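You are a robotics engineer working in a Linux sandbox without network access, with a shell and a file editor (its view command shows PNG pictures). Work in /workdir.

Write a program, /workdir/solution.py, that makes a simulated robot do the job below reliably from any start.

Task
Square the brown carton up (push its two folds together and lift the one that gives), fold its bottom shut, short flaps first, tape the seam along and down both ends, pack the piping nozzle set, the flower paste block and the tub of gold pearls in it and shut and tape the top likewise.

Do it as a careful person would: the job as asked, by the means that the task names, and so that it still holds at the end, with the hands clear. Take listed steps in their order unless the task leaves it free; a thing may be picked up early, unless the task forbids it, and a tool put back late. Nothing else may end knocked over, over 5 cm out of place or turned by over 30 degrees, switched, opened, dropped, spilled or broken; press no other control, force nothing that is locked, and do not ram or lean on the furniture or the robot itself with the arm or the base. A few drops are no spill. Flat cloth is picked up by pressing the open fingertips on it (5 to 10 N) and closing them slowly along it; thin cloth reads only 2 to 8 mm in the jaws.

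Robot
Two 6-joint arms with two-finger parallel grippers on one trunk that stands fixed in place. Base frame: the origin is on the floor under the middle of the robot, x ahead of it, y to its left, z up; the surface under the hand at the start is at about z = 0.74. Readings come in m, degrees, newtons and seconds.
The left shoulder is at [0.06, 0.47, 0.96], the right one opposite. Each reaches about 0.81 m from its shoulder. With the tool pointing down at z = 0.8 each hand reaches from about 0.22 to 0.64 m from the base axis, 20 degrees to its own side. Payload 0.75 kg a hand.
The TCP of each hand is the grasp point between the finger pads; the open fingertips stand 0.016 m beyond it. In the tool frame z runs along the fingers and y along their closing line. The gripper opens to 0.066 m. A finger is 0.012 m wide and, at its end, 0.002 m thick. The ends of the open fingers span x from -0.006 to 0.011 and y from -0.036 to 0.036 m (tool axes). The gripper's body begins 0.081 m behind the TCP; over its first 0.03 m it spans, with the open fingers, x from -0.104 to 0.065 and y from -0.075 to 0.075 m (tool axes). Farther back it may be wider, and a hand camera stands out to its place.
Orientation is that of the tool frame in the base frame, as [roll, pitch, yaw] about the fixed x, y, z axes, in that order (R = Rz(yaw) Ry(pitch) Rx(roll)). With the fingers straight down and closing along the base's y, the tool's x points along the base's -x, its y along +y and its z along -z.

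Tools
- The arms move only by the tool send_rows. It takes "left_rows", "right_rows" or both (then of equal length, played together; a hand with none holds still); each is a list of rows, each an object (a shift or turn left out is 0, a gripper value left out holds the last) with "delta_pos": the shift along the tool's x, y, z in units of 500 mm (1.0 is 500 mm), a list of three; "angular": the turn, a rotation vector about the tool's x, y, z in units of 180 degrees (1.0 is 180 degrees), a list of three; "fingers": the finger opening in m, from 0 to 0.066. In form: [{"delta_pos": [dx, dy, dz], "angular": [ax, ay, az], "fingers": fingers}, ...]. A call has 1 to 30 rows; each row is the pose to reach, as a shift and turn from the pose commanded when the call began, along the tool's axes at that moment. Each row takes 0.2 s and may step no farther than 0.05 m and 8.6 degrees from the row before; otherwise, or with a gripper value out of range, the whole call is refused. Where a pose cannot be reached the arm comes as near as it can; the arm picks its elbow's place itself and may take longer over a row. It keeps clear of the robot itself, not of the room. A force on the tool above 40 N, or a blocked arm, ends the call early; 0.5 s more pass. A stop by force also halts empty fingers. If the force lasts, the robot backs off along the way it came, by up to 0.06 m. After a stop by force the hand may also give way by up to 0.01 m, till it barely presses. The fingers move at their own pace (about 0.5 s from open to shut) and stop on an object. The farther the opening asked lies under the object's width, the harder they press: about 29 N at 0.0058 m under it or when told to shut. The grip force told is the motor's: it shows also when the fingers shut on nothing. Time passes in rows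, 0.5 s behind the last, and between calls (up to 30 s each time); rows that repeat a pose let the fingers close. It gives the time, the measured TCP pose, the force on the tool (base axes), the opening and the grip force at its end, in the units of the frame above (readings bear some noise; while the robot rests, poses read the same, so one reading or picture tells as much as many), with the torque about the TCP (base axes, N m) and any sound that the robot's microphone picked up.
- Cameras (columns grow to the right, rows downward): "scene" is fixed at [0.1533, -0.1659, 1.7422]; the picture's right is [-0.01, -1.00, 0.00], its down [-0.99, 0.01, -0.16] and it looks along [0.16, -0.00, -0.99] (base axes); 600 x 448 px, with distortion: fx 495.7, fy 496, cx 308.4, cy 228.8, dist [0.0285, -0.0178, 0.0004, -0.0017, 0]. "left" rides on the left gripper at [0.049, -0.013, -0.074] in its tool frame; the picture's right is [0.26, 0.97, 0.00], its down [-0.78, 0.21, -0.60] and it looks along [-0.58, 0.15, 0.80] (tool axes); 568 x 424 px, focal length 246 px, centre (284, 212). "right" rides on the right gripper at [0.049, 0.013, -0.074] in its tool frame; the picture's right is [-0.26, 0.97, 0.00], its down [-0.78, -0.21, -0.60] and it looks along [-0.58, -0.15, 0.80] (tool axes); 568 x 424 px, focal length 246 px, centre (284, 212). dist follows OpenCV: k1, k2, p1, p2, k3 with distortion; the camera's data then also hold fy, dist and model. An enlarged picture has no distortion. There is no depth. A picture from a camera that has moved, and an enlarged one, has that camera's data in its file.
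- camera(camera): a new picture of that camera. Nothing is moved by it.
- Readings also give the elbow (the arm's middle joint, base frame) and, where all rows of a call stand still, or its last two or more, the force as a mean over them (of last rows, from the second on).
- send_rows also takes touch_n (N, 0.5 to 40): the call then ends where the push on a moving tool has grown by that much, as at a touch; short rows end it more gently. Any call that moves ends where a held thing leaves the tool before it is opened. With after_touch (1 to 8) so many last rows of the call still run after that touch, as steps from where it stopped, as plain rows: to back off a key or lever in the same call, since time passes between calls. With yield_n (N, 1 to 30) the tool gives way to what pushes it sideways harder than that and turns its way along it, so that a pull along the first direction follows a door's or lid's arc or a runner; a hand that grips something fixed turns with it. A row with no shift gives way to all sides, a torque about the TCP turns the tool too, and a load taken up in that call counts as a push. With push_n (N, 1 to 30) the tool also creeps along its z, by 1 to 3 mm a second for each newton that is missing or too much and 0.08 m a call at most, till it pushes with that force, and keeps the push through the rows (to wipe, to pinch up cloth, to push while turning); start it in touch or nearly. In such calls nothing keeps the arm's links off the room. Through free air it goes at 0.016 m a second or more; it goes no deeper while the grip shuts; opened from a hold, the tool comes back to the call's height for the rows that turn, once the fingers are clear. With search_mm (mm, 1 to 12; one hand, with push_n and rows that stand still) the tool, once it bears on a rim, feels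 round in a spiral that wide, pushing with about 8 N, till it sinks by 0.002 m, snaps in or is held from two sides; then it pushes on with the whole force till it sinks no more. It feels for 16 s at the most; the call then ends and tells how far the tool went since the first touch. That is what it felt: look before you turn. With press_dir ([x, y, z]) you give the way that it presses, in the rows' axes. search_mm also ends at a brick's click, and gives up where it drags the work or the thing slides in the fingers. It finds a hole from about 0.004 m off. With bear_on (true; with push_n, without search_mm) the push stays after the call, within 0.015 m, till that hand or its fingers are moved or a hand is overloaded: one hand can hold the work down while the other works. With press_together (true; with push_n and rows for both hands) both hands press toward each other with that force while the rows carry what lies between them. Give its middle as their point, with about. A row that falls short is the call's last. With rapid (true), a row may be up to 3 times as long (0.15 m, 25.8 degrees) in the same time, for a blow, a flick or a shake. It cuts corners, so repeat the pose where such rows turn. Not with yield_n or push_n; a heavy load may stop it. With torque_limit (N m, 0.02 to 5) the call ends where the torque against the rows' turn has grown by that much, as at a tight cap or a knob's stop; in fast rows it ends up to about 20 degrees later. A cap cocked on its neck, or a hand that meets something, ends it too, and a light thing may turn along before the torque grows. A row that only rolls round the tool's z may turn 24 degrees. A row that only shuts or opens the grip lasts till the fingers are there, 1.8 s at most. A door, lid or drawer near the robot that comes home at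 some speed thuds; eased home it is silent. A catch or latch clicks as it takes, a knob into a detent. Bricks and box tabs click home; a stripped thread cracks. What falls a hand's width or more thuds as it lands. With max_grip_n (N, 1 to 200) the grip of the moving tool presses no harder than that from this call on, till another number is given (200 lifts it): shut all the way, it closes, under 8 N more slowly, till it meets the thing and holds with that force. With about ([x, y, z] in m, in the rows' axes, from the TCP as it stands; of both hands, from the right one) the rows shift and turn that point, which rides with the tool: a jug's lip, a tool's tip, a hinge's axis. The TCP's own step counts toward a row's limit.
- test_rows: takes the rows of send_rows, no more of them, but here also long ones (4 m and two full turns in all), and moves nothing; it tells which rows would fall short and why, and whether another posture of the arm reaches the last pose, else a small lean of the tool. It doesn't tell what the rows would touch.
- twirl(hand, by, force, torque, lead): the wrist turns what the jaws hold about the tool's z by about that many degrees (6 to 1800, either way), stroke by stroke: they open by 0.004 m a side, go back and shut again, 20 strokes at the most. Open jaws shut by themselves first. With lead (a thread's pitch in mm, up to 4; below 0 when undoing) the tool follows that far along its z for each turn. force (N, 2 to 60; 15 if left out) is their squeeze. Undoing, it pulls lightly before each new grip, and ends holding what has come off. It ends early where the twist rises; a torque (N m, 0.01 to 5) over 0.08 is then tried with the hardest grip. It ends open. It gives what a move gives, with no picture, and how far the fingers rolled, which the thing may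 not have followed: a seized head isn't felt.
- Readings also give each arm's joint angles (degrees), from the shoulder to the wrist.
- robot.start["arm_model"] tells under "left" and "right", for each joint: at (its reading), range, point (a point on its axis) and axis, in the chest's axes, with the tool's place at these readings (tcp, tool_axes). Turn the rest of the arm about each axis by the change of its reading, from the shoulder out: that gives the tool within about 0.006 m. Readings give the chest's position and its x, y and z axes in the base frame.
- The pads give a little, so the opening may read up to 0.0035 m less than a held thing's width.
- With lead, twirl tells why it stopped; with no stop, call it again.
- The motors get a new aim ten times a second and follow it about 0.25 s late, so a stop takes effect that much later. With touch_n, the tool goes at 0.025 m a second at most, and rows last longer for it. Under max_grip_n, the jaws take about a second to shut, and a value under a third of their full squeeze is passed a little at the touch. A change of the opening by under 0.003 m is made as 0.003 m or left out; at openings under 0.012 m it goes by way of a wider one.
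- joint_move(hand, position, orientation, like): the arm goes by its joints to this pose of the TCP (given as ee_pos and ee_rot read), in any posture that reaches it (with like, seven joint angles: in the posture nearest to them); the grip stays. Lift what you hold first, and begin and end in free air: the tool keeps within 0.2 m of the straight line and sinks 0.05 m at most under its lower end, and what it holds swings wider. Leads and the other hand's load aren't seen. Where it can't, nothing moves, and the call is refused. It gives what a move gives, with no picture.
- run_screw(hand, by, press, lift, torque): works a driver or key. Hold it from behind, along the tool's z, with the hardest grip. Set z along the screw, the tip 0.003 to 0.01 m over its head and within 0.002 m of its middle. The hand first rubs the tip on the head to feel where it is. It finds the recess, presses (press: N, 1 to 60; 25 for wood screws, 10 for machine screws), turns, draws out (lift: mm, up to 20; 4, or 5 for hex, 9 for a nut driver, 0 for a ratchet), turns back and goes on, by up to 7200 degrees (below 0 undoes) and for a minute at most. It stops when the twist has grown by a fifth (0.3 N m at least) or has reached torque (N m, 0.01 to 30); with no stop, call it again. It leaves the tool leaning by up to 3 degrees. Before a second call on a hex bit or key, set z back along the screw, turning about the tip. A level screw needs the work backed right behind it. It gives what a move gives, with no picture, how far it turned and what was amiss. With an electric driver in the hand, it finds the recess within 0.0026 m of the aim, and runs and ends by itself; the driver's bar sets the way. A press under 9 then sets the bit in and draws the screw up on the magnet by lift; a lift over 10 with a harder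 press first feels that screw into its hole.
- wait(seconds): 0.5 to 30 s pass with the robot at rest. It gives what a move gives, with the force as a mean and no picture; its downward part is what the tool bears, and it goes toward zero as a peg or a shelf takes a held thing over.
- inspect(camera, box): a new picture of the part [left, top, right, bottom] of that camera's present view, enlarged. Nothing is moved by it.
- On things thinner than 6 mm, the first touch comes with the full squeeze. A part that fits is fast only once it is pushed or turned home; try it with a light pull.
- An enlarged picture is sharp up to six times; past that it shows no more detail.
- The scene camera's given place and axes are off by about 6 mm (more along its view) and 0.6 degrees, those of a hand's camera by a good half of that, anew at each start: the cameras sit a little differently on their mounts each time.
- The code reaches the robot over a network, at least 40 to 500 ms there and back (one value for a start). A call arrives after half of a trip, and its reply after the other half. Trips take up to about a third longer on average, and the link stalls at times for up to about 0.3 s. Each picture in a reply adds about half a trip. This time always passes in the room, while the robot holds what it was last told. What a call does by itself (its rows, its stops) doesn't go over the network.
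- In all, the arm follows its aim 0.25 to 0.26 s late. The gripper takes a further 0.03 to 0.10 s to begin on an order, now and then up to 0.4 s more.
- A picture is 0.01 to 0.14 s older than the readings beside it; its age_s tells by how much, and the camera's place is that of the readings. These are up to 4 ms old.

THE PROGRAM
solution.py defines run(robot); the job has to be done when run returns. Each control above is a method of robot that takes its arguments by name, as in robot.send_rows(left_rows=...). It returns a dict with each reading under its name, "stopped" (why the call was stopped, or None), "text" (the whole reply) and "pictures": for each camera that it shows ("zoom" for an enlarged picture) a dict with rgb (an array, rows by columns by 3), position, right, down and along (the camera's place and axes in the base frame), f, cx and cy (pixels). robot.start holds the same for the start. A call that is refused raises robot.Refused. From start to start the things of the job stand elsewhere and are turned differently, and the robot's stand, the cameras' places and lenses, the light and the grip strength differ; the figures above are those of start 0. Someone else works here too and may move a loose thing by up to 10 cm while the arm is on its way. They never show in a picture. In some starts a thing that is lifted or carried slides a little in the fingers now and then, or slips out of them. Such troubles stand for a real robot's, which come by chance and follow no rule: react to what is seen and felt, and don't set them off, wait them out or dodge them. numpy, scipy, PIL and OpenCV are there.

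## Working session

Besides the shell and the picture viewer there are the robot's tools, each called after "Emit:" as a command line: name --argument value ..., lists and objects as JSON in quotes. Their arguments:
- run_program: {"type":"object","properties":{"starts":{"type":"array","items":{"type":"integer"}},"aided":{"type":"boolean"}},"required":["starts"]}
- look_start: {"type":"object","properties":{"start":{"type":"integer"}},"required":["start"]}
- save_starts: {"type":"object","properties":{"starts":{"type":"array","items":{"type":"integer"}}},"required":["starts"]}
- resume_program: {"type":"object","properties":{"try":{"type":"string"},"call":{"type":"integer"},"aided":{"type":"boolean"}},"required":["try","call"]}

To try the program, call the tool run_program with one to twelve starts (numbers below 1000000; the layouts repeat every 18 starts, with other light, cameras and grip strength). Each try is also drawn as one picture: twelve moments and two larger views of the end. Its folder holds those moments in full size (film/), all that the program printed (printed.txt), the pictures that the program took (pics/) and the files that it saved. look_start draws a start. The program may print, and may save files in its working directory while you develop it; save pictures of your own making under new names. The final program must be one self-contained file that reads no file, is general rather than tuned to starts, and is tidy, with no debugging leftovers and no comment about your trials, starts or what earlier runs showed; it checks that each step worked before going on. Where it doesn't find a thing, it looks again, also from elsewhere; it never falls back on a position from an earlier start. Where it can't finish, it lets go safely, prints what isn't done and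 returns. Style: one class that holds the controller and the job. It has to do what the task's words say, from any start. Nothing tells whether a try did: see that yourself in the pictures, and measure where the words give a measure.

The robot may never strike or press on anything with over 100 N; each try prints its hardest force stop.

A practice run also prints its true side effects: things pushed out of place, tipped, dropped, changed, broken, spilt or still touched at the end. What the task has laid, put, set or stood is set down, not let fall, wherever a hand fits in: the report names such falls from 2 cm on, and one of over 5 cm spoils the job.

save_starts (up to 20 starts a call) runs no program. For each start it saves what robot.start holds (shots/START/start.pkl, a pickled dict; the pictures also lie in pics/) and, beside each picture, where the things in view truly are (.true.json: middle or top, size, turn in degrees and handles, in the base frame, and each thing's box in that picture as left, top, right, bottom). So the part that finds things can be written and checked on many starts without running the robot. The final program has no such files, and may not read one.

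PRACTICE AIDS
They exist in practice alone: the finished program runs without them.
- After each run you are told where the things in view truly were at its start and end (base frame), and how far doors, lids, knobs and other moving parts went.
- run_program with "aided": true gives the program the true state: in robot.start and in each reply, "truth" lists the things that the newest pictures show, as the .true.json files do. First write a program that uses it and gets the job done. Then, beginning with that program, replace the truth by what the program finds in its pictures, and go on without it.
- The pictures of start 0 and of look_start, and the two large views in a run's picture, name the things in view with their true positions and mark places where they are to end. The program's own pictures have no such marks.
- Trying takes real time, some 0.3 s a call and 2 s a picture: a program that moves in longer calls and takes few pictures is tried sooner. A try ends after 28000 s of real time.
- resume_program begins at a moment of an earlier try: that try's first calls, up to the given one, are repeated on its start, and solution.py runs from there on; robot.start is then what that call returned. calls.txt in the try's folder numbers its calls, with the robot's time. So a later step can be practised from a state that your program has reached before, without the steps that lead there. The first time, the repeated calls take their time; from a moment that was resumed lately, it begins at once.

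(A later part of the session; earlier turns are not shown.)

```bash
cd /workdir && ls exp && for f in e4 e5 e10 e11 e15 e18 e20 e23; do echo "#### $f"; cat exp/$f.py; done
```

```text
box.py
e1.py
e10.py
e11.py
e12.py
e13.py
e14.py
e15.py
e16.py
e17.py
e18.py
e19.py
e2.py
e20.py
e21.py
e22.py
e23.py
e24.py
e25.py
e26.py
e27.py
e28.py
e29.py
e3.py
e30.py
e31.py
e32.py
e33.py
e34.py
e35.py
e4.py
e5.py
e6.py
e7.py
e8.py
e9.py
gun.py
#### e4
def run(robot):
    b=B(robot,STATE)
    def geo():
        t=b.truth['brown carton']; a=np.radians(t['yaw']+180); c=V(*t['centre'][:2],0.74); u=V(np.cos(a),np.sin(a),0); return c,u,np.cross(u,Z)
    c,u,v=geo()
    def RT(s,t,side):
        z=rv(v,-s*t)@-Z
        return frame(z,-s*u) if side=='x' else frame(z,-v)
    Lf=c+0.105*u; R=RT(1,15,'x')
    b.go(left=[tip(Lf+0.02*u+0.1*Z,R,0.06),tip(Lf+0.02*u,R),tip(Lf-0.07*u,R),tip(Lf-0.05*u+0.1*Z,R,0)],step=0.02,quiet=True)
    b.mark('a')
    for (sl,tl,sr,tr,hr) in [('y',42,'y',28,0.001),('y',42,'y',28,0.006)]:
        c,u,v=geo(); Lf=c+0.105*u; Rf=c-0.255*u
        RL,RR=RT(1,tl,sl),RT(-1,tr,sr); hl=0.001
        b.go(left=tip(Lf+0.015*u+0.1*Z,RL),right=tip(Rf-0.015*u+0.1*Z,RR),quiet=True)
        b.go(left=tip(Lf+0.008*u+(hl-0.003)*Z,RL),right=tip(Rf-0.008*u+(hr-0.003)*Z,RR),step=0.02)
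        for F in (3,10,18):
            b.go(left=b.ff('left',tip(Lf+0.003*u+(hl-0.003)*Z,RL),-F*u),right=b.ff('right',tip(Rf-0.003*u+(hr-0.002)*Z,RR),F*u),step=0.005,quiet=F<18); b.tr()
            if F==10: b.pic('left',[234,100,334,175]); b.pic('right',[234,100,334,175])
            if b.truth['left wall']['now']>4: break
        if b.truth['left wall']['now']>4: break
        for dz in (0.015,0.03):
            b.go(right=b.ff('right',tip(Rf-0.003*u+dz*Z,RR),F*u),step=0.005); b.tr()
        if b.truth['left wall']['now']>4: break
        b.go(right=b.ff('right',tip(Rf-0.003*u+hr*Z,RR),F*u),step=0.005,quiet=True)
        b.go(left=[tip(Lf+0.025*u+hl*Z,RL),tip(Lf+0.025*u+0.1*Z,RL)],right=[tip(Rf-0.025*u+hr*Z,RR),tip(Rf-0.025*u+0.1*Z,RR)],step=0.01,quiet=True)
    b.pic()
    b.mark('b')
#### e5
def run(robot):
    b=B(robot,STATE)
    def geo():
        t=b.truth['brown carton']; a=np.radians(t['yaw']+180); c=V(*t['centre'][:2],0.74); u=V(np.cos(a),np.sin(a),0); return c,u,np.cross(u,Z)
    c,u,v=geo(); Lf=c+0.105*u; H=c-0.105*u+0.0035*Z
    def RT(s,t): return frame(rv(v,-s*t)@-Z,-v)
    def arc(ph,pre=0.0): a=np.radians(ph); return H+(0.15-pre)*(-np.cos(a)*u+np.sin(a)*Z)
    def RP(ph,F,out=0):
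        d=unit(Lf-arc(ph)); return b.ff('right',tip(arc(ph)-(0.005+out)*u-0.006*Z,RT(-1,max(5,28-ph*0.35))),F*d)
    b.go(right=RP(20,8),step=0.005); b.tr()
    p,R=b.cmd['left']; t=p+R@V(0,0.03,0)
    b.go(left=[(t-R@V(0,f/2,0)+0.002*u,R,f) for f in np.linspace(0.055,0.003,12)]); b.tr()
    for ph in(30,45,60):
        b.go(right=RP(ph,4),step=0.01); b.tr()
    b.pic(); b.mark('a')
    for o in (0.02,0.04,0.06):
        b.go(right=RP(60,0,o),step=0.01,quiet=True); b.tr()
    b.call('wait',seconds=3); b.tr()
    ph=b.truth['left wall']['now']
    b.go(right=[RP(ph,0,0.02),RP(ph,2)]+[RP(p,4) for p in np.arange(ph+10,91,10)]+[RP(90,4)],step=0.01); b.tr()
    b.pic(); b.mark('b')
    b.call('wait',seconds=2); b.tr()
    for o in (0.03,0.06,0.09):
        b.go(right=RP(90,0,o),step=0.01,quiet=True); b.tr()
    b.call('wait',seconds=5); b.tr()
    b.pic(); b.mark('c')
#### e10
ROLLER=V(0.142,-0.053,0)
def grasp_T(beta,gx=-0.055,gz=-0.003):
    a=np.radians(beta); return V(gx,-0.017,gz),frame(V(np.sin(a),0,-np.cos(a)),V(-np.cos(a),0,-np.sin(a)))
def gunR(t,al,n=-Z):
    a=np.radians(al); x=n*np.cos(a)+t*np.sin(a); y=n*np.sin(a)-t*np.cos(a); return np.column_stack([x,y,np.cross(x,y)])
def at_roller(p,Rg,G): return (p+Rg@(G[0]-ROLLER),Rg@G[1])
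def pick_gun(b,G):
    t=b.truth['red tape gun']; c=V(*t['centre']); Rg=rv(Z,t['yaw']); p=c+Rg@G[0]; R=Rg@G[1]
    b.go(right=(p-0.08*R[:,2]+0.05*Z,R,0.05),quiet=True); b.go(right=[(p-0.05*R[:,2],R),(p-0.004*Z,R)],step=0.015)
    b.pic('right')
    b.go(right=(None,None,0.0),hold=5); b.tr()
    b.go(right=(p+0.15*Z,R),step=0.015); b.tr()
def geo(b):
    t=b.truth['brown carton']; a=np.radians(t['yaw']+180); c=V(*t['centre'][:2],0.74); u=V(np.cos(a),np.sin(a),0); return c,u,np.cross(u,Z)
def run(robot):
    b=B(robot,STATE); c,u,v=geo(b)
    def RT(s,t): return frame(rv(v,-s*t)@-Z,-v)
    def arc(ph,r=0.135):
        c,u,v=geo(b); a=np.radians(ph); return c-0.105*u+0.0035*Z+r*(-np.cos(a)*u+np.sin(a)*Z)+0.005*(-np.sin(a)*u-np.cos(a)*Z)
    pl,Rl=b.cmd['left']; pr,Rr=b.cmd['right']
    b.go(left=(pl-0.09*u,Rl),right=(pr-0.09*u-0.015*Z,Rr),step=0.01); b.tr()
    R=RT(-1,20)
    for ph in(100,110):
        b.go(right=b.ff('right',tip(arc(ph),R),3*u-1*Z),step=0.005); b.tr()
    b.pic(); b.mark('a')
    pl,Rl=b.cmd['left']
    b.go(right=b.ff('right',tip(arc(116),R),2*u-3*Z),step=0.005); b.tr()
    b.go(left=[(pl+0.04*u+0.005*Z,Rl),(pl+0.12*u+0.08*Z,Rl)],step=0.02,quiet=True); b.tr()
    for top in(140,160,174):
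        th=b.truth['left wall']['now']
        if th<95: break
        b.go(right=[b.ff('right',tip(arc(p),R),1*u-3*Z) for p in np.linspace(th+3,top,6)],step=0.01); b.tr()
        if top==140: b.pic()
        b.go(right=[tip(arc(p),R) for p in np.linspace(top,top-25,4)],step=0.01,quiet=True); b.tr()
        b.go(right=[tip(arc(p),R) for p in np.linspace(top-25,80,6)],step=0.01,quiet=True); b.tr()
    b.pic(); b.mark('b')
#### e11
ROLLER=V(0.142,-0.053,0)
def grasp_T(beta,gx=-0.055,gz=-0.003):
    a=np.radians(beta); return V(gx,-0.017,gz),frame(V(np.sin(a),0,-np.cos(a)),V(-np.cos(a),0,-np.sin(a)))
def gunR(t,al,n=-Z):
    a=np.radians(al); x=n*np.cos(a)+t*np.sin(a); y=n*np.sin(a)-t*np.cos(a); return np.column_stack([x,y,np.cross(x,y)])
def at_roller(p,Rg,G): return (p+Rg@(G[0]-ROLLER),Rg@G[1])
def pick_gun(b,G):
    t=b.truth['red tape gun']; c=V(*t['centre']); Rg=rv(Z,t['yaw']); p=c+Rg@G[0]; R=Rg@G[1]
    b.go(right=(p-0.08*R[:,2]+0.05*Z,R,0.05),quiet=True); b.go(right=[(p-0.05*R[:,2],R),(p-0.004*Z,R)],step=0.015)
    b.pic('right')
    b.go(right=(None,None,0.0),hold=5); b.tr()
    b.go(right=(p+0.15*Z,R),step=0.015); b.tr()
def geo(b):
    t=b.truth['brown carton']; a=np.radians(t['yaw']+180); c=V(*t['centre'][:2],0.74); u=V(np.cos(a),np.sin(a),0); return c,u,np.cross(u,Z)
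def boxf(b):
    """centre, u (left), a (bottom->top), w (front->back), shear"""
    T={k:b.truth[k] for k in b.seen}
    a=-unit(sum(V(*T[k]['axis']) for k in T if k.endswith('wall')))
    u=unit(sum(s*V(*T[k]['axis']) for k,s in(('front bottom flap',1),('back bottom flap',-1),('front top flap',-1),('back top flap',1)) if k in T))
    u=unit(u-a*(u@a)); w=np.cross(a,u)
    th=T['left wall']['now'] if 'left wall' in T else T['right wall']['now'] if 'right wall' in T else 180-T['back wall']['now']
    t=np.radians(th); return V(*T['brown carton']['centre'])+0.00175*w+0.075*(-np.cos(t)*u+np.sin(t)*w),u,a,w,th
def flat(u): return unit(u*V(1,1,0))
def paddle(C,u,side,rho,gap,gam=45,f=0.066):
    v=np.cross(u,Z); d=-Z*np.cos(np.radians(rho))+v*np.sin(np.radians(rho)); g=np.radians(gam)
    R=frame(-side*u*np.cos(g)+d*np.sin(g),d); return tip(C+side*(0.1085+gap)*u,R,f)
def both(b,f,**kw):
    return b.go(left=f('left',1),right=f('right',-1),**kw)
def tumble(b,C,u,h0,h1,dest,F=9,r0=20):
    """C: contact centre now; turns near end up by 90 deg"""
    b.jgo(**{h:paddle(C+0.16*Z,u,s,0,0.08) for h,s in(('left',1),('right',-1))})
    both(b,lambda h,s:[paddle(C,u,s,r0,0.06),paddle(C,u,s,r0,0.03)],step=0.02,quiet=True)
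    both(b,lambda h,s:b.ff(h,paddle(C,u,s,r0,0.0),-s*F*u),step=0.008); b.tr(); b.pic()
    def P(k):
        ang=90*k; hz=0.74+h0*np.cos(np.radians(ang))+h1*np.sin(np.radians(ang))
        p=C+(dest-C)*min(1,2*k); p[2]=hz+0.02
        return p,unit(u+(Y-u)*min(1,2*k)),r0-ang
    ks=np.linspace(0,1,10)
    both(b,lambda h,s:[b.ff(h,paddle(P(k)[0],P(k)[1],s,P(k)[2],0),-s*F*P(k)[1]) for k in ks[:5]],step=0.015,astep=4); b.tr(); b.pic()
    both(b,lambda h,s:[b.ff(h,paddle(P(k)[0],P(k)[1],s,P(k)[2],0),-s*F*P(k)[1]) for k in ks[5:]],step=0.015,astep=4); b.tr()
    E=P(1)[0]-0.025*Z
    both(b,lambda h,s:b.ff(h,paddle(E,Y,s,r0-90,0),-s*F*Y),step=0.008); b.tr(); b.pic()
    both(b,lambda h,s:[paddle(E,Y,s,r0-90,0.03),paddle(E+0.05*Z,Y,s,-30,0.08)],step=0.015,quiet=True); b.pic(); b.tr()
def run(robot):
    b=B(robot,STATE); b.n=34; b.pic(); c,u,v=geo(b)
    p,R=b.cmd['right']
    b.go(right=[(p+0.03*Z-0.03*u,R),(p+0.06*Z-0.12*u,R),(p+0.16*Z-0.2*u,R)],left=(V(0.4,0.15,1.0),None),step=0.015); b.tr()
    b.call('wait',seconds=3); b.pic(); b.tr(); b.mark('a')
    C,u,a,w,th=boxf(b); u=flat(u); print(C,u,th)
    tumble(b,C,u,0.0785,0.126,V(0.4,-0.04,0),r0=15); b.mark('b')
#### e15
ROLLER=V(0.142,-0.053,0)
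def grasp_T(beta,gx=-0.055,gz=-0.003):
    a=np.radians(beta); return V(gx,-0.017,gz),frame(V(np.sin(a),0,-np.cos(a)),V(-np.cos(a),0,-np.sin(a)))
def gunR(t,al,n=-Z):
    a=np.radians(al); x=n*np.cos(a)+t*np.sin(a); y=n*np.sin(a)-t*np.cos(a); return np.column_stack([x,y,np.cross(x,y)])
def at_roller(p,Rg,G): return (p+Rg@(G[0]-ROLLER),Rg@G[1])
def pick_gun(b,G):
    t=b.truth['red tape gun']; c=V(*t['centre']); Rg=rv(Z,t['yaw']); p=c+Rg@G[0]; R=Rg@G[1]
    b.go(right=(p-0.08*R[:,2]+0.05*Z,R,0.05),quiet=True); b.go(right=[(p-0.05*R[:,2],R),(p-0.004*Z,R)],step=0.015)
    b.pic('right')
    b.go(right=(None,None,0.0),hold=5); b.tr()
    b.go(right=(p+0.15*Z,R),step=0.015); b.tr()
def geo(b):
    t=b.truth['brown carton']; a=np.radians(t['yaw']+180); c=V(*t['centre'][:2],0.74); u=V(np.cos(a),np.sin(a),0); return c,u,np.cross(u,Z)
def boxf(b):
    """centre, u (left), a (bottom->top), w (front->back), shear"""
    T={k:b.truth[k] for k in b.seen}
    a=-unit(sum(V(*T[k]['axis']) for k in T if k.endswith('wall')))
    u=unit(sum(s*V(*T[k]['axis']) for k,s in(('front bottom flap',1),('back bottom flap',-1),('front top flap',-1),('back top flap',1)) if k in T))
    u=unit(u-a*(u@a)); w=np.cross(a,u)
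    th=T['left wall']['now'] if 'left wall' in T else T['right wall']['now'] if 'right wall' in T else 180-T['back wall']['now']
    t=np.radians(th); return V(*T['brown carton']['centre'])+0.00175*w+0.075*(-np.cos(t)*u+np.sin(t)*w),u,a,w,th
def flat(u): return unit(u*V(1,1,0))
def paddle(C,u,side,rho,gap,gam=45,f=0.066):
    v=np.cross(u,Z); d=-Z*np.cos(np.radians(rho))+v*np.sin(np.radians(rho)); g=np.radians(gam)
    R=frame(-side*u*np.cos(g)+d*np.sin(g),d); return tip(C+side*(0.1085+gap)*u,R,f)
def both(b,f,**kw):
    return b.go(left=f('left',1),right=f('right',-1),**kw)
def tumble(b,C,u,h0,h1,dest,F=9,r0=20):
    """C: contact centre now; turns near end up by 90 deg"""
    b.jgo(**{h:paddle(C+0.16*Z,u,s,0,0.08) for h,s in(('left',1),('right',-1))})
    both(b,lambda h,s:[paddle(C,u,s,r0,0.06),paddle(C,u,s,r0,0.03)],step=0.02,quiet=True)
    both(b,lambda h,s:b.ff(h,paddle(C,u,s,r0,0.0),-s*F*u),step=0.008); b.tr(); b.pic()
    def P(k):
        ang=90*k; hz=0.74+h0*np.cos(np.radians(ang))+h1*np.sin(np.radians(ang))
        p=C+(dest-C)*min(1,2*k); p[2]=hz+0.02
        return p,unit(u+(Y-u)*min(1,2*k)),r0-ang
    ks=np.linspace(0,1,10)
    both(b,lambda h,s:[b.ff(h,paddle(P(k)[0],P(k)[1],s,P(k)[2],0),-s*F*P(k)[1]) for k in ks[:5]],step=0.015,astep=4); b.tr(); b.pic()
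    both(b,lambda h,s:[b.ff(h,paddle(P(k)[0],P(k)[1],s,P(k)[2],0),-s*F*P(k)[1]) for k in ks[5:]],step=0.015,astep=4); b.tr()
    E=P(1)[0]-0.025*Z
    both(b,lambda h,s:b.ff(h,paddle(E,Y,s,r0-90,0),-s*F*Y),step=0.008); b.tr(); b.pic()
    both(b,lambda h,s:[paddle(E,Y,s,r0-90,0.03),paddle(E+0.05*Z,Y,s,-30,0.08)],step=0.015,quiet=True); b.pic(); b.tr()
def pinchR(u,rho,psi,sx):
    v=np.cross(u,Z); d=-Z*np.cos(np.radians(rho))+v*np.sin(np.radians(rho)); g=np.radians(psi)
    return frame(d*np.cos(g)+u*np.sin(g),sx*u)
def lean(d,t,cube=1):
    """tool leaning toward horizontal d by t deg; cube=1: camera side underneath/outward"""
    a=np.radians(t); return frame(-d*np.sin(a)-Z*np.cos(a),cube*d)
def onflap(H,n,ph,r,off=0.0055):
    a=np.radians(ph); return H+r*(-n*np.sin(a)+Z*np.cos(a))+off*(n*np.cos(a)+Z*np.sin(a))
def side(u,s,t):
    """tool leaning outward along s*u, rail along u, housing toward the robot"""
    a=np.radians(t); return frame(-s*u*np.sin(a)-Z*np.cos(a),np.cross(u,Z))
def U(g): a=np.radians(g); return V(-np.sin(a),np.cos(a),0)
def pinch_short(C,u,s,ph,r=0.058,psi=15,dv=0.015,f=None):
    v=np.cross(u,Z); a=np.radians(ph); e=-s*u*np.sin(a)+Z*np.cos(a); g=np.radians(psi)
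    return C+s*0.1068*u+0.047*Z+r*e+dv*v,frame(-e*np.cos(g)+v*np.sin(g),-v),f
def run(robot):
    b=B(robot,STATE); b.n=49; b.pic(); u=U(35); v=np.cross(u,Z); C=V(0.35,-0.1,0.866); P=C+0.085*v-0.02*u
    b.go(right=[(P+0.135*Z,pinchR(u,-4,20,-1))],step=0.015); b.tr()
    b.go(right=[(P+0.104*Z,pinchR(u,-4,20,-1))],step=0.008); b.tr()
    b.go(right=(None,None,0.04),hold=2,quiet=True)
    b.go(right=(P+0.17*Z-0.03*u-0.02*v,pinchR(u,5,20,-1)),step=0.015,quiet=True); b.pic(); b.tr(); b.mark('a')
    C,u,a,w,th=boxf(b); u=flat(u); v=np.cross(u,Z); C=C+0.105*(-u)+0.105*u
    b.jgo(right=pinch_short(C+0.07*Z,u,-1,0,f=0.05),quiet=True)
    b.go(right=pinch_short(C,u,-1,0),step=0.015); b.tr()
    b.go(right=(None,None,0),hold=3,quiet=True); b.tr()
    for ph in(15,30,45,55):
        b.go(right=pinch_short(C,u,-1,ph),step=0.01,astep=4,quiet=ph!=55); b.tr()
    b.pic()
    b.go(right=pinch_short(C,u,-1,20),step=0.01,astep=4,quiet=True); b.tr()
    b.go(right=(None,None,0.05),hold=3,quiet=True); b.tr()
    b.go(right=pinch_short(C,u,-1,15,r=0.14),step=0.015,quiet=True); b.tr(); b.pic(); b.mark('b')
#### e18
ROLLER=V(0.142,-0.053,0)
def grasp_T(beta,gx=-0.055,gz=-0.003):
    a=np.radians(beta); return V(gx,-0.017,gz),frame(V(np.sin(a),0,-np.cos(a)),V(-np.cos(a),0,-np.sin(a)))
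def gunR(t,al,n=-Z):
    a=np.radians(al); x=n*np.cos(a)+t*np.sin(a); y=n*np.sin(a)-t*np.cos(a); return np.column_stack([x,y,np.cross(x,y)])
def at_roller(p,Rg,G): return (p+Rg@(G[0]-ROLLER),Rg@G[1])
def pick_gun(b,G):
    t=b.truth['red tape gun']; c=V(*t['centre']); Rg=rv(Z,t['yaw']); p=c+Rg@G[0]; R=Rg@G[1]
    b.go(right=(p-0.08*R[:,2]+0.05*Z,R,0.05),quiet=True); b.go(right=[(p-0.05*R[:,2],R),(p-0.004*Z,R)],step=0.015)
    b.pic('right')
    b.go(right=(None,None,0.0),hold=5); b.tr()
    b.go(right=(p+0.15*Z,R),step=0.015); b.tr()
def geo(b):
    t=b.truth['brown carton']; a=np.radians(t['yaw']+180); c=V(*t['centre'][:2],0.74); u=V(np.cos(a),np.sin(a),0); return c,u,np.cross(u,Z)
def boxf(b):
    """centre, u (left), a (bottom->top), w (front->back), shear"""
    T={k:b.truth[k] for k in b.seen}
    a=-unit(sum(V(*T[k]['axis']) for k in T if k.endswith('wall')))
    u=unit(sum(s*V(*T[k]['axis']) for k,s in(('front bottom flap',1),('back bottom flap',-1),('front top flap',-1),('back top flap',1)) if k in T))
    u=unit(u-a*(u@a)); w=np.cross(a,u)
    th=T['left wall']['now'] if 'left wall' in T else T['right wall']['now'] if 'right wall' in T else 180-T['back wall']['now']
    t=np.radians(th); return V(*T['brown carton']['centre'])+0.00175*w+0.075*(-np.cos(t)*u+np.sin(t)*w),u,a,w,th
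def flat(u): return unit(u*V(1,1,0))
def paddle(C,u,side,rho,gap,gam=45,f=0.066):
    v=np.cross(u,Z); d=-Z*np.cos(np.radians(rho))+v*np.sin(np.radians(rho)); g=np.radians(gam)
< truncated lines 283-327 >
...rue)
    b.go(left=(None,None,0),hold=3); b.tr()
    b.pic(); C,u,a,w,th=boxf(b); u=flat(u); v=np.cross(u,Z)
    S=lambda ph,**k:poke(C,u,-1,ph,**k)
    b.go(right=[S(15,off=0.03,dv=0.05),S(20,dv=0.05)],step=0.015,quiet=True); b.tr()
    for p,dv in((35,0.05),(55,0.05),(75,0.045),(95,0.03)):
        b.go(right=S(p,dv=dv),step=0.008,quiet=p!=95); b.tr()
        if abs(boxf(b)[4]-90)>25: b.pic(); return
    b.go(right=S(40,dv=0.015,up=0.02,r=0.04),step=0.015,quiet=True); b.tr(); b.mark('a')
    K=dict(r=0.035,dv=0.015,fw=10)
    b.go(right=[S(60,out=25,**K),S(90,out=20,**K),S(115,out=15,**K)],step=0.01,quiet=True); b.tr()
    b.go(right=S(135,out=10,**K),step=0.008); b.tr()
    b.go(right=S(135,out=10,up=-0.012,**K),step=0.008); b.tr()
    b.pic()
    b.go(right=S(90,out=15,up=0.09,**K),step=0.015,quiet=True); b.tr(); b.mark('b')
#### e20
ROLLER=V(0.142,-0.053,0)
def grasp_T(beta,gx=-0.055,gz=-0.003):
    a=np.radians(beta); return V(gx,-0.017,gz),frame(V(np.sin(a),0,-np.cos(a)),V(-np.cos(a),0,-np.sin(a)))
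def gunR(t,al,n=-Z):
    a=np.radians(al); x=n*np.cos(a)+t*np.sin(a); y=n*np.sin(a)-t*np.cos(a); return np.column_stack([x,y,np.cross(x,y)])
def at_roller(p,Rg,G): return (p+Rg@(G[0]-ROLLER),Rg@G[1])
def pick_gun(b,G):
    t=b.truth['red tape gun']; c=V(*t['centre']); Rg=rv(Z,t['yaw']); p=c+Rg@G[0]; R=Rg@G[1]
    b.go(right=(p-0.08*R[:,2]+0.05*Z,R,0.05),quiet=True); b.go(right=[(p-0.05*R[:,2],R),(p-0.004*Z,R)],step=0.015)
    b.pic('right')
    b.go(right=(None,None,0.0),hold=5); b.tr()
    b.go(right=(p+0.15*Z,R),step=0.015); b.tr()
def geo(b):
    t=b.truth['brown carton']; a=np.radians(t['yaw']+180); c=V(*t['centre'][:2],0.74); u=V(np.cos(a),np.sin(a),0); return c,u,np.cross(u,Z)
def boxf(b):
    """centre, u (left), a (bottom->top), w (front->back), shear"""
    T={k:b.truth[k] for k in b.seen}
    a=-unit(sum(V(*T[k]['axis']) for k in T if k.endswith('wall')))
    u=unit(sum(s*V(*T[k]['axis']) for k,s in(('front bottom flap',1),('back bottom flap',-1),('front top flap',-1),('back top flap',1)) if k in T))
    u=unit(u-a*(u@a)); w=np.cross(a,u)
    th=T['left wall']['now'] if 'left wall' in T else T['right wall']['now'] if 'right wall' in T else 180-T['back wall']['now']
    t=np.radians(th); return V(*T['brown carton']['centre'])+0.00175*w+0.075*(-np.cos(t)*u+np.sin(t)*w),u,a,w,th
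def flat(u): return unit(u*V(1,1,0))
def paddle(C,u,side,rho,gap,gam=45,f=0.066):
    v=np.cross(u,Z); d=-Z*np.cos(np.radians(rho))+v*np.sin(np.radians(rho)); g=np.radians(gam)
    R=frame(-side*u*np.cos(g)+d*np.sin(g),d); return tip(C+side*(0.1085+gap)*u,R,f)
def both(b,f,**kw):
    return b.go(left=f('left',1),right=f('right',-1),**kw)
def tumble(b,C,u,h0,h1,dest,F=9,r0=20):
    """C: contact centre now; turns near end up by 90 deg"""
    b.jgo(**{h:paddle(C+0.16*Z,u,s,0,0.08) for h,s in(('left',1),('right',-1))})
    both(b,lambda h,s:[paddle(C,u,s,r0,0.06),paddle(C,u,s,r0,0.03)],step=0.02,quiet=True)
    both(b,lambda h,s:b.ff(h,paddle(C,u,s,r0,0.0),-s*F*u),step=0.008); b.tr(); b.pic()
    def P(k):
        ang=90*k; hz=0.74+h0*np.cos(np.radians(ang))+h1*np.sin(np.radians(ang))
        p=C+(dest-C)*min(1,2*k); p[2]=hz+0.02
        return p,unit(u+(Y-u)*min(1,2*k)),r0-ang
    ks=np.linspace(0,1,10)
    both(b,lambda h,s:[b.ff(h,paddle(P(k)[0],P(k)[1],s,P(k)[2],0),-s*F*P(k)[1]) for k in ks[:5]],step=0.015,astep=4); b.tr(); b.pic()
    both(b,lambda h,s:[b.ff(h,paddle(P(k)[0],P(k)[1],s,P(k)[2],0),-s*F*P(k)[1]) for k in ks[5:]],step=0.015,astep=4); b.tr()
    E=P(1)[0]-0.025*Z
    both(b,lambda h,s:b.ff(h,paddle(E,Y,s,r0-90,0),-s*F*Y),step=0.008); b.tr(); b.pic()
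    both(b,lambda h,s:[paddle(E,Y,s,r0-90,0.03),paddle(E+0.05*Z,Y,s,-30,0.08)],step=0.015,quiet=True); b.pic(); b.tr()
def pinchR(u,rho,psi,sx):
    v=np.cross(u,Z); d=-Z*np.cos(np.radians(rho))+v*np.sin(np.radians(rho)); g=np.radians(psi)
    return frame(d*np.cos(g)+u*np.sin(g),sx*u)
def lean(d,t,cube=1):
    """tool leaning toward horizontal d by t deg; cube=1: camera side underneath/outward"""
    a=np.radians(t); return frame(-d*np.sin(a)-Z*np.cos(a),cube*d)
def onflap(H,n,ph,r,off=0.0055):
    a=np.radians(ph); return H+r*(-n*np.sin(a)+Z*np.cos(a))+off*(n*np.cos(a)+Z*np.sin(a))
def side(u,s,t,hv=-1):
    """tool leaning outward along s*u, rail along u, housing toward the robot"""
    a=np.radians(t); return frame(-s*u*np.sin(a)-Z*np.cos(a),-hv*np.cross(u,Z))
def U(g): a=np.radians(g); return V(-np.sin(a),np.cos(a),0)
def pinch_short(C,u,s,ph,r=0.058,psi=15,dv=0.015,f=None):
    v=np.cross(u,Z); a=np.radians(ph); e=-s*u*np.sin(a)+Z*np.cos(a); g=np.radians(psi)
    return C+s*0.1068*u+0.047*Z+r*e+dv*v,frame(-e*np.cos(g)+v*np.sin(g),-v),f
def pinch_long(C,u,s,ph=0,du=0,r=0.055,psi=0,f=None,sx=-1):
    """s=+1 far (back) flap, -1 near flap"""
    v=np.cross(u,Z); a=np.radians(ph); e=-s*v*np.sin(a)+Z*np.cos(a); g=np.radians(psi)
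    return C+s*0.0768*v+0.051*Z+r*e+du*u,frame(-e*np.cos(g)+u*np.sin(g),sx*u),f
def poke(C,u,s,ph,r=0.06,dv=0,out=30,fw=20,off=0.0055,up=0):
    v=np.cross(u,Z); R=frame(-Z-s*u*np.tan(np.radians(out))+v*np.tan(np.radians(fw)),-v)
    return tip(onflap(C+s*0.105*u+0.047*Z,s*u,ph,r,off)+up*Z+dv*v,R,0.0)
def poke_long(C,u,s,ph,r=0.06,du=0,out=30,sw=20,off=0.0055,up=0,f=0.0,x=None):
    v=np.cross(u,Z); R=frame(-Z-s*v*np.tan(np.radians(out))-u*np.tan(np.radians(sw)),u if x is None else x)
    return tip(onflap(C+s*0.075*v+0.051*Z,s*v,ph,r,off)+up*Z+du*u,R,f)
def straddle(C,u,du=0,up=0,sw=20,dv=0,f=0.066):
    v=np.cross(u,Z); return tip(C+(0.0545+up)*Z+du*u+dv*v,frame(-Z-u*np.tan(np.radians(sw)),u),f)
def run(robot):
    b=B(robot,STATE); b.pic(); C,u,a,w,th=boxf(b); u=flat(u); v=np.cross(u,Z)
    p,R=b.cmd['left']; T=rv(Z,-43); C2=V(0.34,-0.01,C[2]); p2=C2+T@(p-C)
    b.go(left=[(p+0.025*Z,R),(p2+0.025*Z,T@R),(p2,T@R)],right=(b.cmd['right'][0]+V(0,-0.08,0.03),None),step=0.012,quiet=True)
    b.go(left=(None,None,0.05),hold=2,quiet=True)
    b.pic(); b.tr(); C,u,a,w,th=boxf(b) if b.r.__class__.__name__!='F' else (C2,T@u,0,0,0); u=flat(u); v=np.cross(u,Z)
    b.go(left=pinch_long(C,u,1,-6,du=0.09,psi=-40,sx=1,r=0.13),step=0.015,quiet=True)
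    Rr=lambda ph,**k:pinch_long(C,u,1,ph,**{**dict(du=-0.03,psi=12,sx=-1),**k})
    b.jgo(left=poke(C,u,1,0,off=0.05,up=0.05,dv=0.015),right=(Rr(-5,r=0.115,du=-0.06)[0],Rr(12,psi=30)[1],0.05),quiet=True)
    b.go(right=Rr(-5),step=0.015,quiet=True)
    b.go(right=(None,None,0),hold=3); b.tr()
    b.pic(); C,u,a,w,th=boxf(b) if b.r.__class__.__name__!='F' else (C,u,0,0,0); u=flat(u); v=np.cross(u,Z)
    S=lambda ph,**k:poke(C,u,1,ph,**k)
    b.go(left=[S(0,off=0.03,dv=0.025),S(0,dv=0.025)],step=0.015,quiet=True); b.tr()
    K=dict(dv=0.015,fw=10)
    b.go(left=[S(20,dv=0.025),S(45,dv=0.02,r=0.055)],step=0.008); b.tr()
    if abs(boxf(b)[4]-90)>25: b.pic(); return
    b.go(left=[S(70,out=25,r=0.045,**K),S(90,out=20,r=0.04,**K),S(115,out=10,r=0.035,**K),S(135,out=0,r=0.035,**K),S(155,out=-8,r=0.035,**K)],step=0.008); b.tr()
    b.call('wait',seconds=15)
    b.go(left=[S(110,out=5,r=0.035,**K),S(70,out=20,up=0.09,r=0.035,**K)],step=0.015,quiet=True); b.tr(); b.mark('a')
    F=lambda ph,**k:poke_long(C,u,-1,ph,du=0.03,sw=30,**k)
    b.go(left=[F(0,off=0.04,up=0.06),F(0,off=0.03),F(0)],step=0.02,quiet=True)
    for p in(30,60,100):
        b.go(left=[F(p-15,out=25),F(p,out=20)],step=0.008,quiet=p!=100); b.tr()
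    b.pic(); b.call('wait',seconds=15)
    b.go(left=F(40,up=0.06),step=0.015,quiet=True); b.tr()
    b.go(left=(V(0.3,0.15,1.05),None),quiet=True)
    for p in(25,45,58):
        b.go(right=Rr(p),step=0.01,astep=4,quiet=p!=58); b.tr()
    b.call('wait',seconds=20); b.tr()
    b.go(right=Rr(45),step=0.01,astep=4,quiet=True)
    b.go(right=(None,None,0.03),hold=2,quiet=True); b.tr()
    b.go(right=[Rr(40,r=0.11),Rr(20,r=0.14,du=-0.15,psi=30)],step=0.015,quiet=True); b.pic(); b.tr(); b.mark('b')
#### e23
ROLLER=V(0.142,-0.053,0)
def grasp_T(beta,gx=-0.055,gz=-0.003):
    a=np.radians(beta); return V(gx,-0.017,gz),frame(V(np.sin(a),0,-np.cos(a)),V(-np.cos(a),0,-np.sin(a)))
def gunR(t,al,n=-Z):
    a=np.radians(al); x=n*np.cos(a)+t*np.sin(a); y=n*np.sin(a)-t*np.cos(a); return np.column_stack([x,y,np.cross(x,y)])
def at_roller(p,Rg,G): return (p+Rg@(G[0]-ROLLER),Rg@G[1])
def pick_gun(b,G):
    t=b.truth['red tape gun']; c=V(*t['centre']); Rg=rv(Z,t['yaw']); p=c+Rg@G[0]; R=Rg@G[1]
    b.go(right=(p-0.08*R[:,2]+0.05*Z,R,0.05),quiet=True); b.go(right=[(p-0.05*R[:,2],R),(p-0.004*Z,R)],step=0.015)
    b.pic('right')
    b.go(right=(None,None,0.0),hold=5); b.tr()
    b.go(right=(p+0.15*Z,R),step=0.015); b.tr()
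def geo(b):
    t=b.truth['brown carton']; a=np.radians(t['yaw']+180); c=V(*t['centre'][:2],0.74); u=V(np.cos(a),np.sin(a),0); return c,u,np.cross(u,Z)
def boxf(b):
    """centre, u (left), a (bottom->top), w (front->back), shear"""
    T={k:b.truth[k] for k in b.seen}
    a=-unit(sum(V(*T[k]['axis']) for k in T if k.endswith('wall')))
    u=unit(sum(s*V(*T[k]['axis']) for k,s in(('front bottom flap',1),('back bottom flap',-1),('front top flap',-1),('back top flap',1)) if k in T))
    u=unit(u-a*(u@a)); w=np.cross(a,u)
    th=T['left wall']['now'] if 'left wall' in T else T['right wall']['now'] if 'right wall' in T else 180-T['back wall']['now']
    t=np.radians(th); return V(*T['brown carton']['centre'])+0.00175*w+0.075*(-np.cos(t)*u+np.sin(t)*w),u,a,w,th
def flat(u): return unit(u*V(1,1,0))
def paddle(C,u,side,rho,gap,gam=45,f=0.066):
    v=np.cross(u,Z); d=-Z*np.cos(np.radians(rho))+v*np.sin(np.radians(rho)); g=np.radians(gam)
    R=frame(-side*u*np.cos(g)+d*np.sin(g),d); return tip(C+side*(0.1085+gap)*u,R,f)
def both(b,f,**kw):
    return b.go(left=f('left',1),right=f('right',-1),**kw)
def tumble(b,C,u,h0,h1,dest,F=9,r0=20):
    """C: contact centre now; turns near end up by 90 deg"""
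    b.jgo(**{h:paddle(C+0.16*Z,u,s,0,0.08) for h,s in(('left',1),('right',-1))})
    both(b,lambda h,s:[paddle(C,u,s,r0,0.06),paddle(C,u,s,r0,0.03)],step=0.02,quiet=True)
    both(b,lambda h,s:b.ff(h,paddle(C,u,s,r0,0.0),-s*F*u),step=0.008); b.tr(); b.pic()
    def P(k):
        ang=90*k; hz=0.74+h0*np.cos(np.radians(ang))+h1*np.sin(np.radians(ang))
        p=C+(dest-C)*min(1,2*k); p[2]=hz+0.02
        return p,unit(u+(Y-u)*min(1,2*k)),r0-ang
    ks=np.linspace(0,1,10)
    both(b,lambda h,s:[b.ff(h,paddle(P(k)[0],P(k)[1],s,P(k)[2],0),-s*F*P(k)[1]) for k in ks[:5]],step=0.015,astep=4); b.tr(); b.pic()
    both(b,lambda h,s:[b.ff(h,paddle(P(k)[0],P(k)[1],s,P(k)[2],0),-s*F*P(k)[1]) for k in ks[5:]],step=0.015,astep=4); b.tr()
    E=P(1)[0]-0.025*Z
    both(b,lambda h,s:b.ff(h,paddle(E,Y,s,r0-90,0),-s*F*Y),step=0.008); b.tr(); b.pic()
    both(b,lambda h,s:[paddle(E,Y,s,r0-90,0.03),paddle(E+0.05*Z,Y,s,-30,0.08)],step=0.015,quiet=True); b.pic(); b.tr()
def pinchR(u,rho,psi,sx):
    v=np.cross(u,Z); d=-Z*np.cos(np.radians(rho))+v*np.sin(np.radians(rho)); g=np.radians(psi)
    return frame(d*np.cos(g)+u*np.sin(g),sx*u)
def lean(d,t,cube=1):
    """tool leaning toward horizontal d by t deg; cube=1: camera side underneath/outward"""
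    a=np.radians(t); return frame(-d*np.sin(a)-Z*np.cos(a),cube*d)
def onflap(H,n,ph,r,off=0.0055):
    a=np.radians(ph); return H+r*(-n*np.sin(a)+Z*np.cos(a))+off*(n*np.cos(a)+Z*np.sin(a))
def side(u,s,t,hv=-1):
    """tool leaning outward along s*u, rail along u, housing toward the robot"""
    a=np.radians(t); return frame(-s*u*np.sin(a)-Z*np.cos(a),-hv*np.cross(u,Z))
def U(g): a=np.radians(g); return V(-np.sin(a),np.cos(a),0)
def pinch_short(C,u,s,ph,r=0.058,psi=15,dv=0.015,f=None):
    v=np.cross(u,Z); a=np.radians(ph); e=-s*u*np.sin(a)+Z*np.cos(a); g=np.radians(psi)
    return C+s*0.1068*u+0.047*Z+r*e+dv*v,frame(-e*np.cos(g)+v*np.sin(g),-v),f
def pinch_long(C,u,s,ph=0,du=0,r=0.055,psi=0,f=None,sx=-1):
    """s=+1 far (back) flap, -1 near flap"""
    v=np.cross(u,Z); a=np.radians(ph); e=-s*v*np.sin(a)+Z*np.cos(a); g=np.radians(psi)
    return C+s*0.0768*v+0.051*Z+r*e+du*u,frame(-e*np.cos(g)+u*np.sin(g),sx*u),f
def poke(C,u,s,ph,r=0.06,dv=0,out=30,fw=20,off=0.0055,up=0):
    v=np.cross(u,Z); R=frame(-Z-s*u*np.tan(np.radians(out))+v*np.tan(np.radians(fw)),-v)
    return tip(onflap(C+s*0.105*u+0.047*Z,s*u,ph,r,off)+up*Z+dv*v,R,0.0)
def poke_long(C,u,s,ph,r=0.06,du=0,out=30,sw=20,off=0.0055,up=0,f=0.0,x=None):
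    v=np.cross(u,Z); R=frame(-Z-s*v*np.tan(np.radians(out))-u*np.tan(np.radians(sw)),u if x is None else x)
    return tip(onflap(C+s*0.075*v+0.051*Z,s*v,ph,r,off)+up*Z+du*u,R,f)
def straddle(C,u,du=0,up=0,sw=20,dv=0,f=0.066):
    v=np.cross(u,Z); return tip(C+(0.0545+up)*Z+du*u+dv*v,frame(-Z-u*np.tan(np.radians(sw)),u),f)
def pad(C,n,half,hz,ph,r=0.06,out=50,off=0.0055,up=0,f=0.066):
    a=np.radians(out); return tip(onflap(C+half*n+hz*Z,n,ph,r,off)+up*Z,frame(-n*np.sin(a)-Z*np.cos(a),n),f)
def DRY(b): return b.r.__class__.__name__=='F'
def look(b,C=None,u=None):
    b.pic(); b.tr()
    if not DRY(b) or C is None: C,u=boxf(b)[:2]
    u=flat(u); return C,u,np.cross(u,Z)
def press(b,h,g,H,n,pose,r=0.06,end=92,dph=14,ph0=0,lead=0.045,verbose=True):
    """h pushes flap (hinge H, outward n) by feedback while g holds. pose(pt,ph)->(tcp,R,f) puts the pushing tip at pt"""
    g0=b.pose(g)[0] if g else None; ph=ph0
    for i in range(16):
        d=(b.pose(g)[0]-g0)*V(1,1,0) if g else 0*Z
        if i:
            pt=b.pose(h)[0]-pose(0*Z,ph)[0]-H-d; ph=np.degrees(np.arctan2(-pt@n,pt[2])+np.arcsin(0.004/np.hypot(pt@n,pt[2])))
            if verbose: print(f'  ph {ph:.0f} r {np.hypot(pt@n,pt[2])*1e3:.0f} d {d@n*1e3:.0f} e{np.round((b.cmd[h][0]-b.pose(h)[0])*1e3)}',end=''); b.tr()
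            if ph>end-2: return True
        nx=min(ph+dph,end+3); t=pose(onflap(H+d,n,nx,r,0.004),nx)
        e=b.cmd[h][0]-b.pose(h)[0] if i else 0*Z; e=e*min(1,lead/(np.linalg.norm(e)+1e-9))
        k={h:(t[0]+e-0.5*d,)+t[1:]}
        if g: k[g]=(b.cmd[g][0]-0.5*d,None)
        if not b.go(step=0.01,quiet=True,**k): return False
    return False
def run(robot):
    b=B(robot,STATE); C,u,v=look(b,V(0.345,-0.03,0.866),U(51)); C[2]=0.866
    b.go(left=(b.cmd['left'][0]-0.005*Z,None),quiet=True)
    def groove(pt,ph,t=17):
        R=frame(-Z+v*np.tan(np.radians(t))+u*np.tan(np.radians(12)),u); y=R[:,1]*np.sign(R[:,1]@v)
        return tip(pt-0.034*y,R,0.066)
    H=C-0.075*v+0.051*Z-0.02*u
    b.jgo(right=groove(onflap(H,-v,0,0.10,0.03),0),quiet=True)
    b.go(right=[groove(onflap(H,-v,0,0.06,0.02),0),groove(onflap(H,-v,0,0.06,0.006),0)],step=0.015,quiet=True)
    if not press(b,'right','left',H,-v,groove): b.pic(); return
    b.go(left=(None,None,0.066),hold=2,quiet=True); C,u,v=look(b,C,u); b.mark('a')
    def G(pt,ph): return tip(pt-0.033*v,frame(-Z-u*np.tan(np.radians(30)),u),0.066)
    H=C+0.075*v+0.051*Z+0.05*u
    b.go(left=G(onflap(H,v,0,0.05,0.008),0),step=0.01,quiet=True); b.tr()
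    if not press(b,'left','right',H,v,G,r=0.047): b.pic(); return
    b.pic(); p,R=b.cmd['right']
    b.go(right=[(p+0.05*Z-0.01*v,R),(p+0.12*Z-0.12*u-0.05*v,R)],step=0.02,quiet=True); look(b,C,u); b.rep('left'); b.pic('left'); b.mark('b')
```

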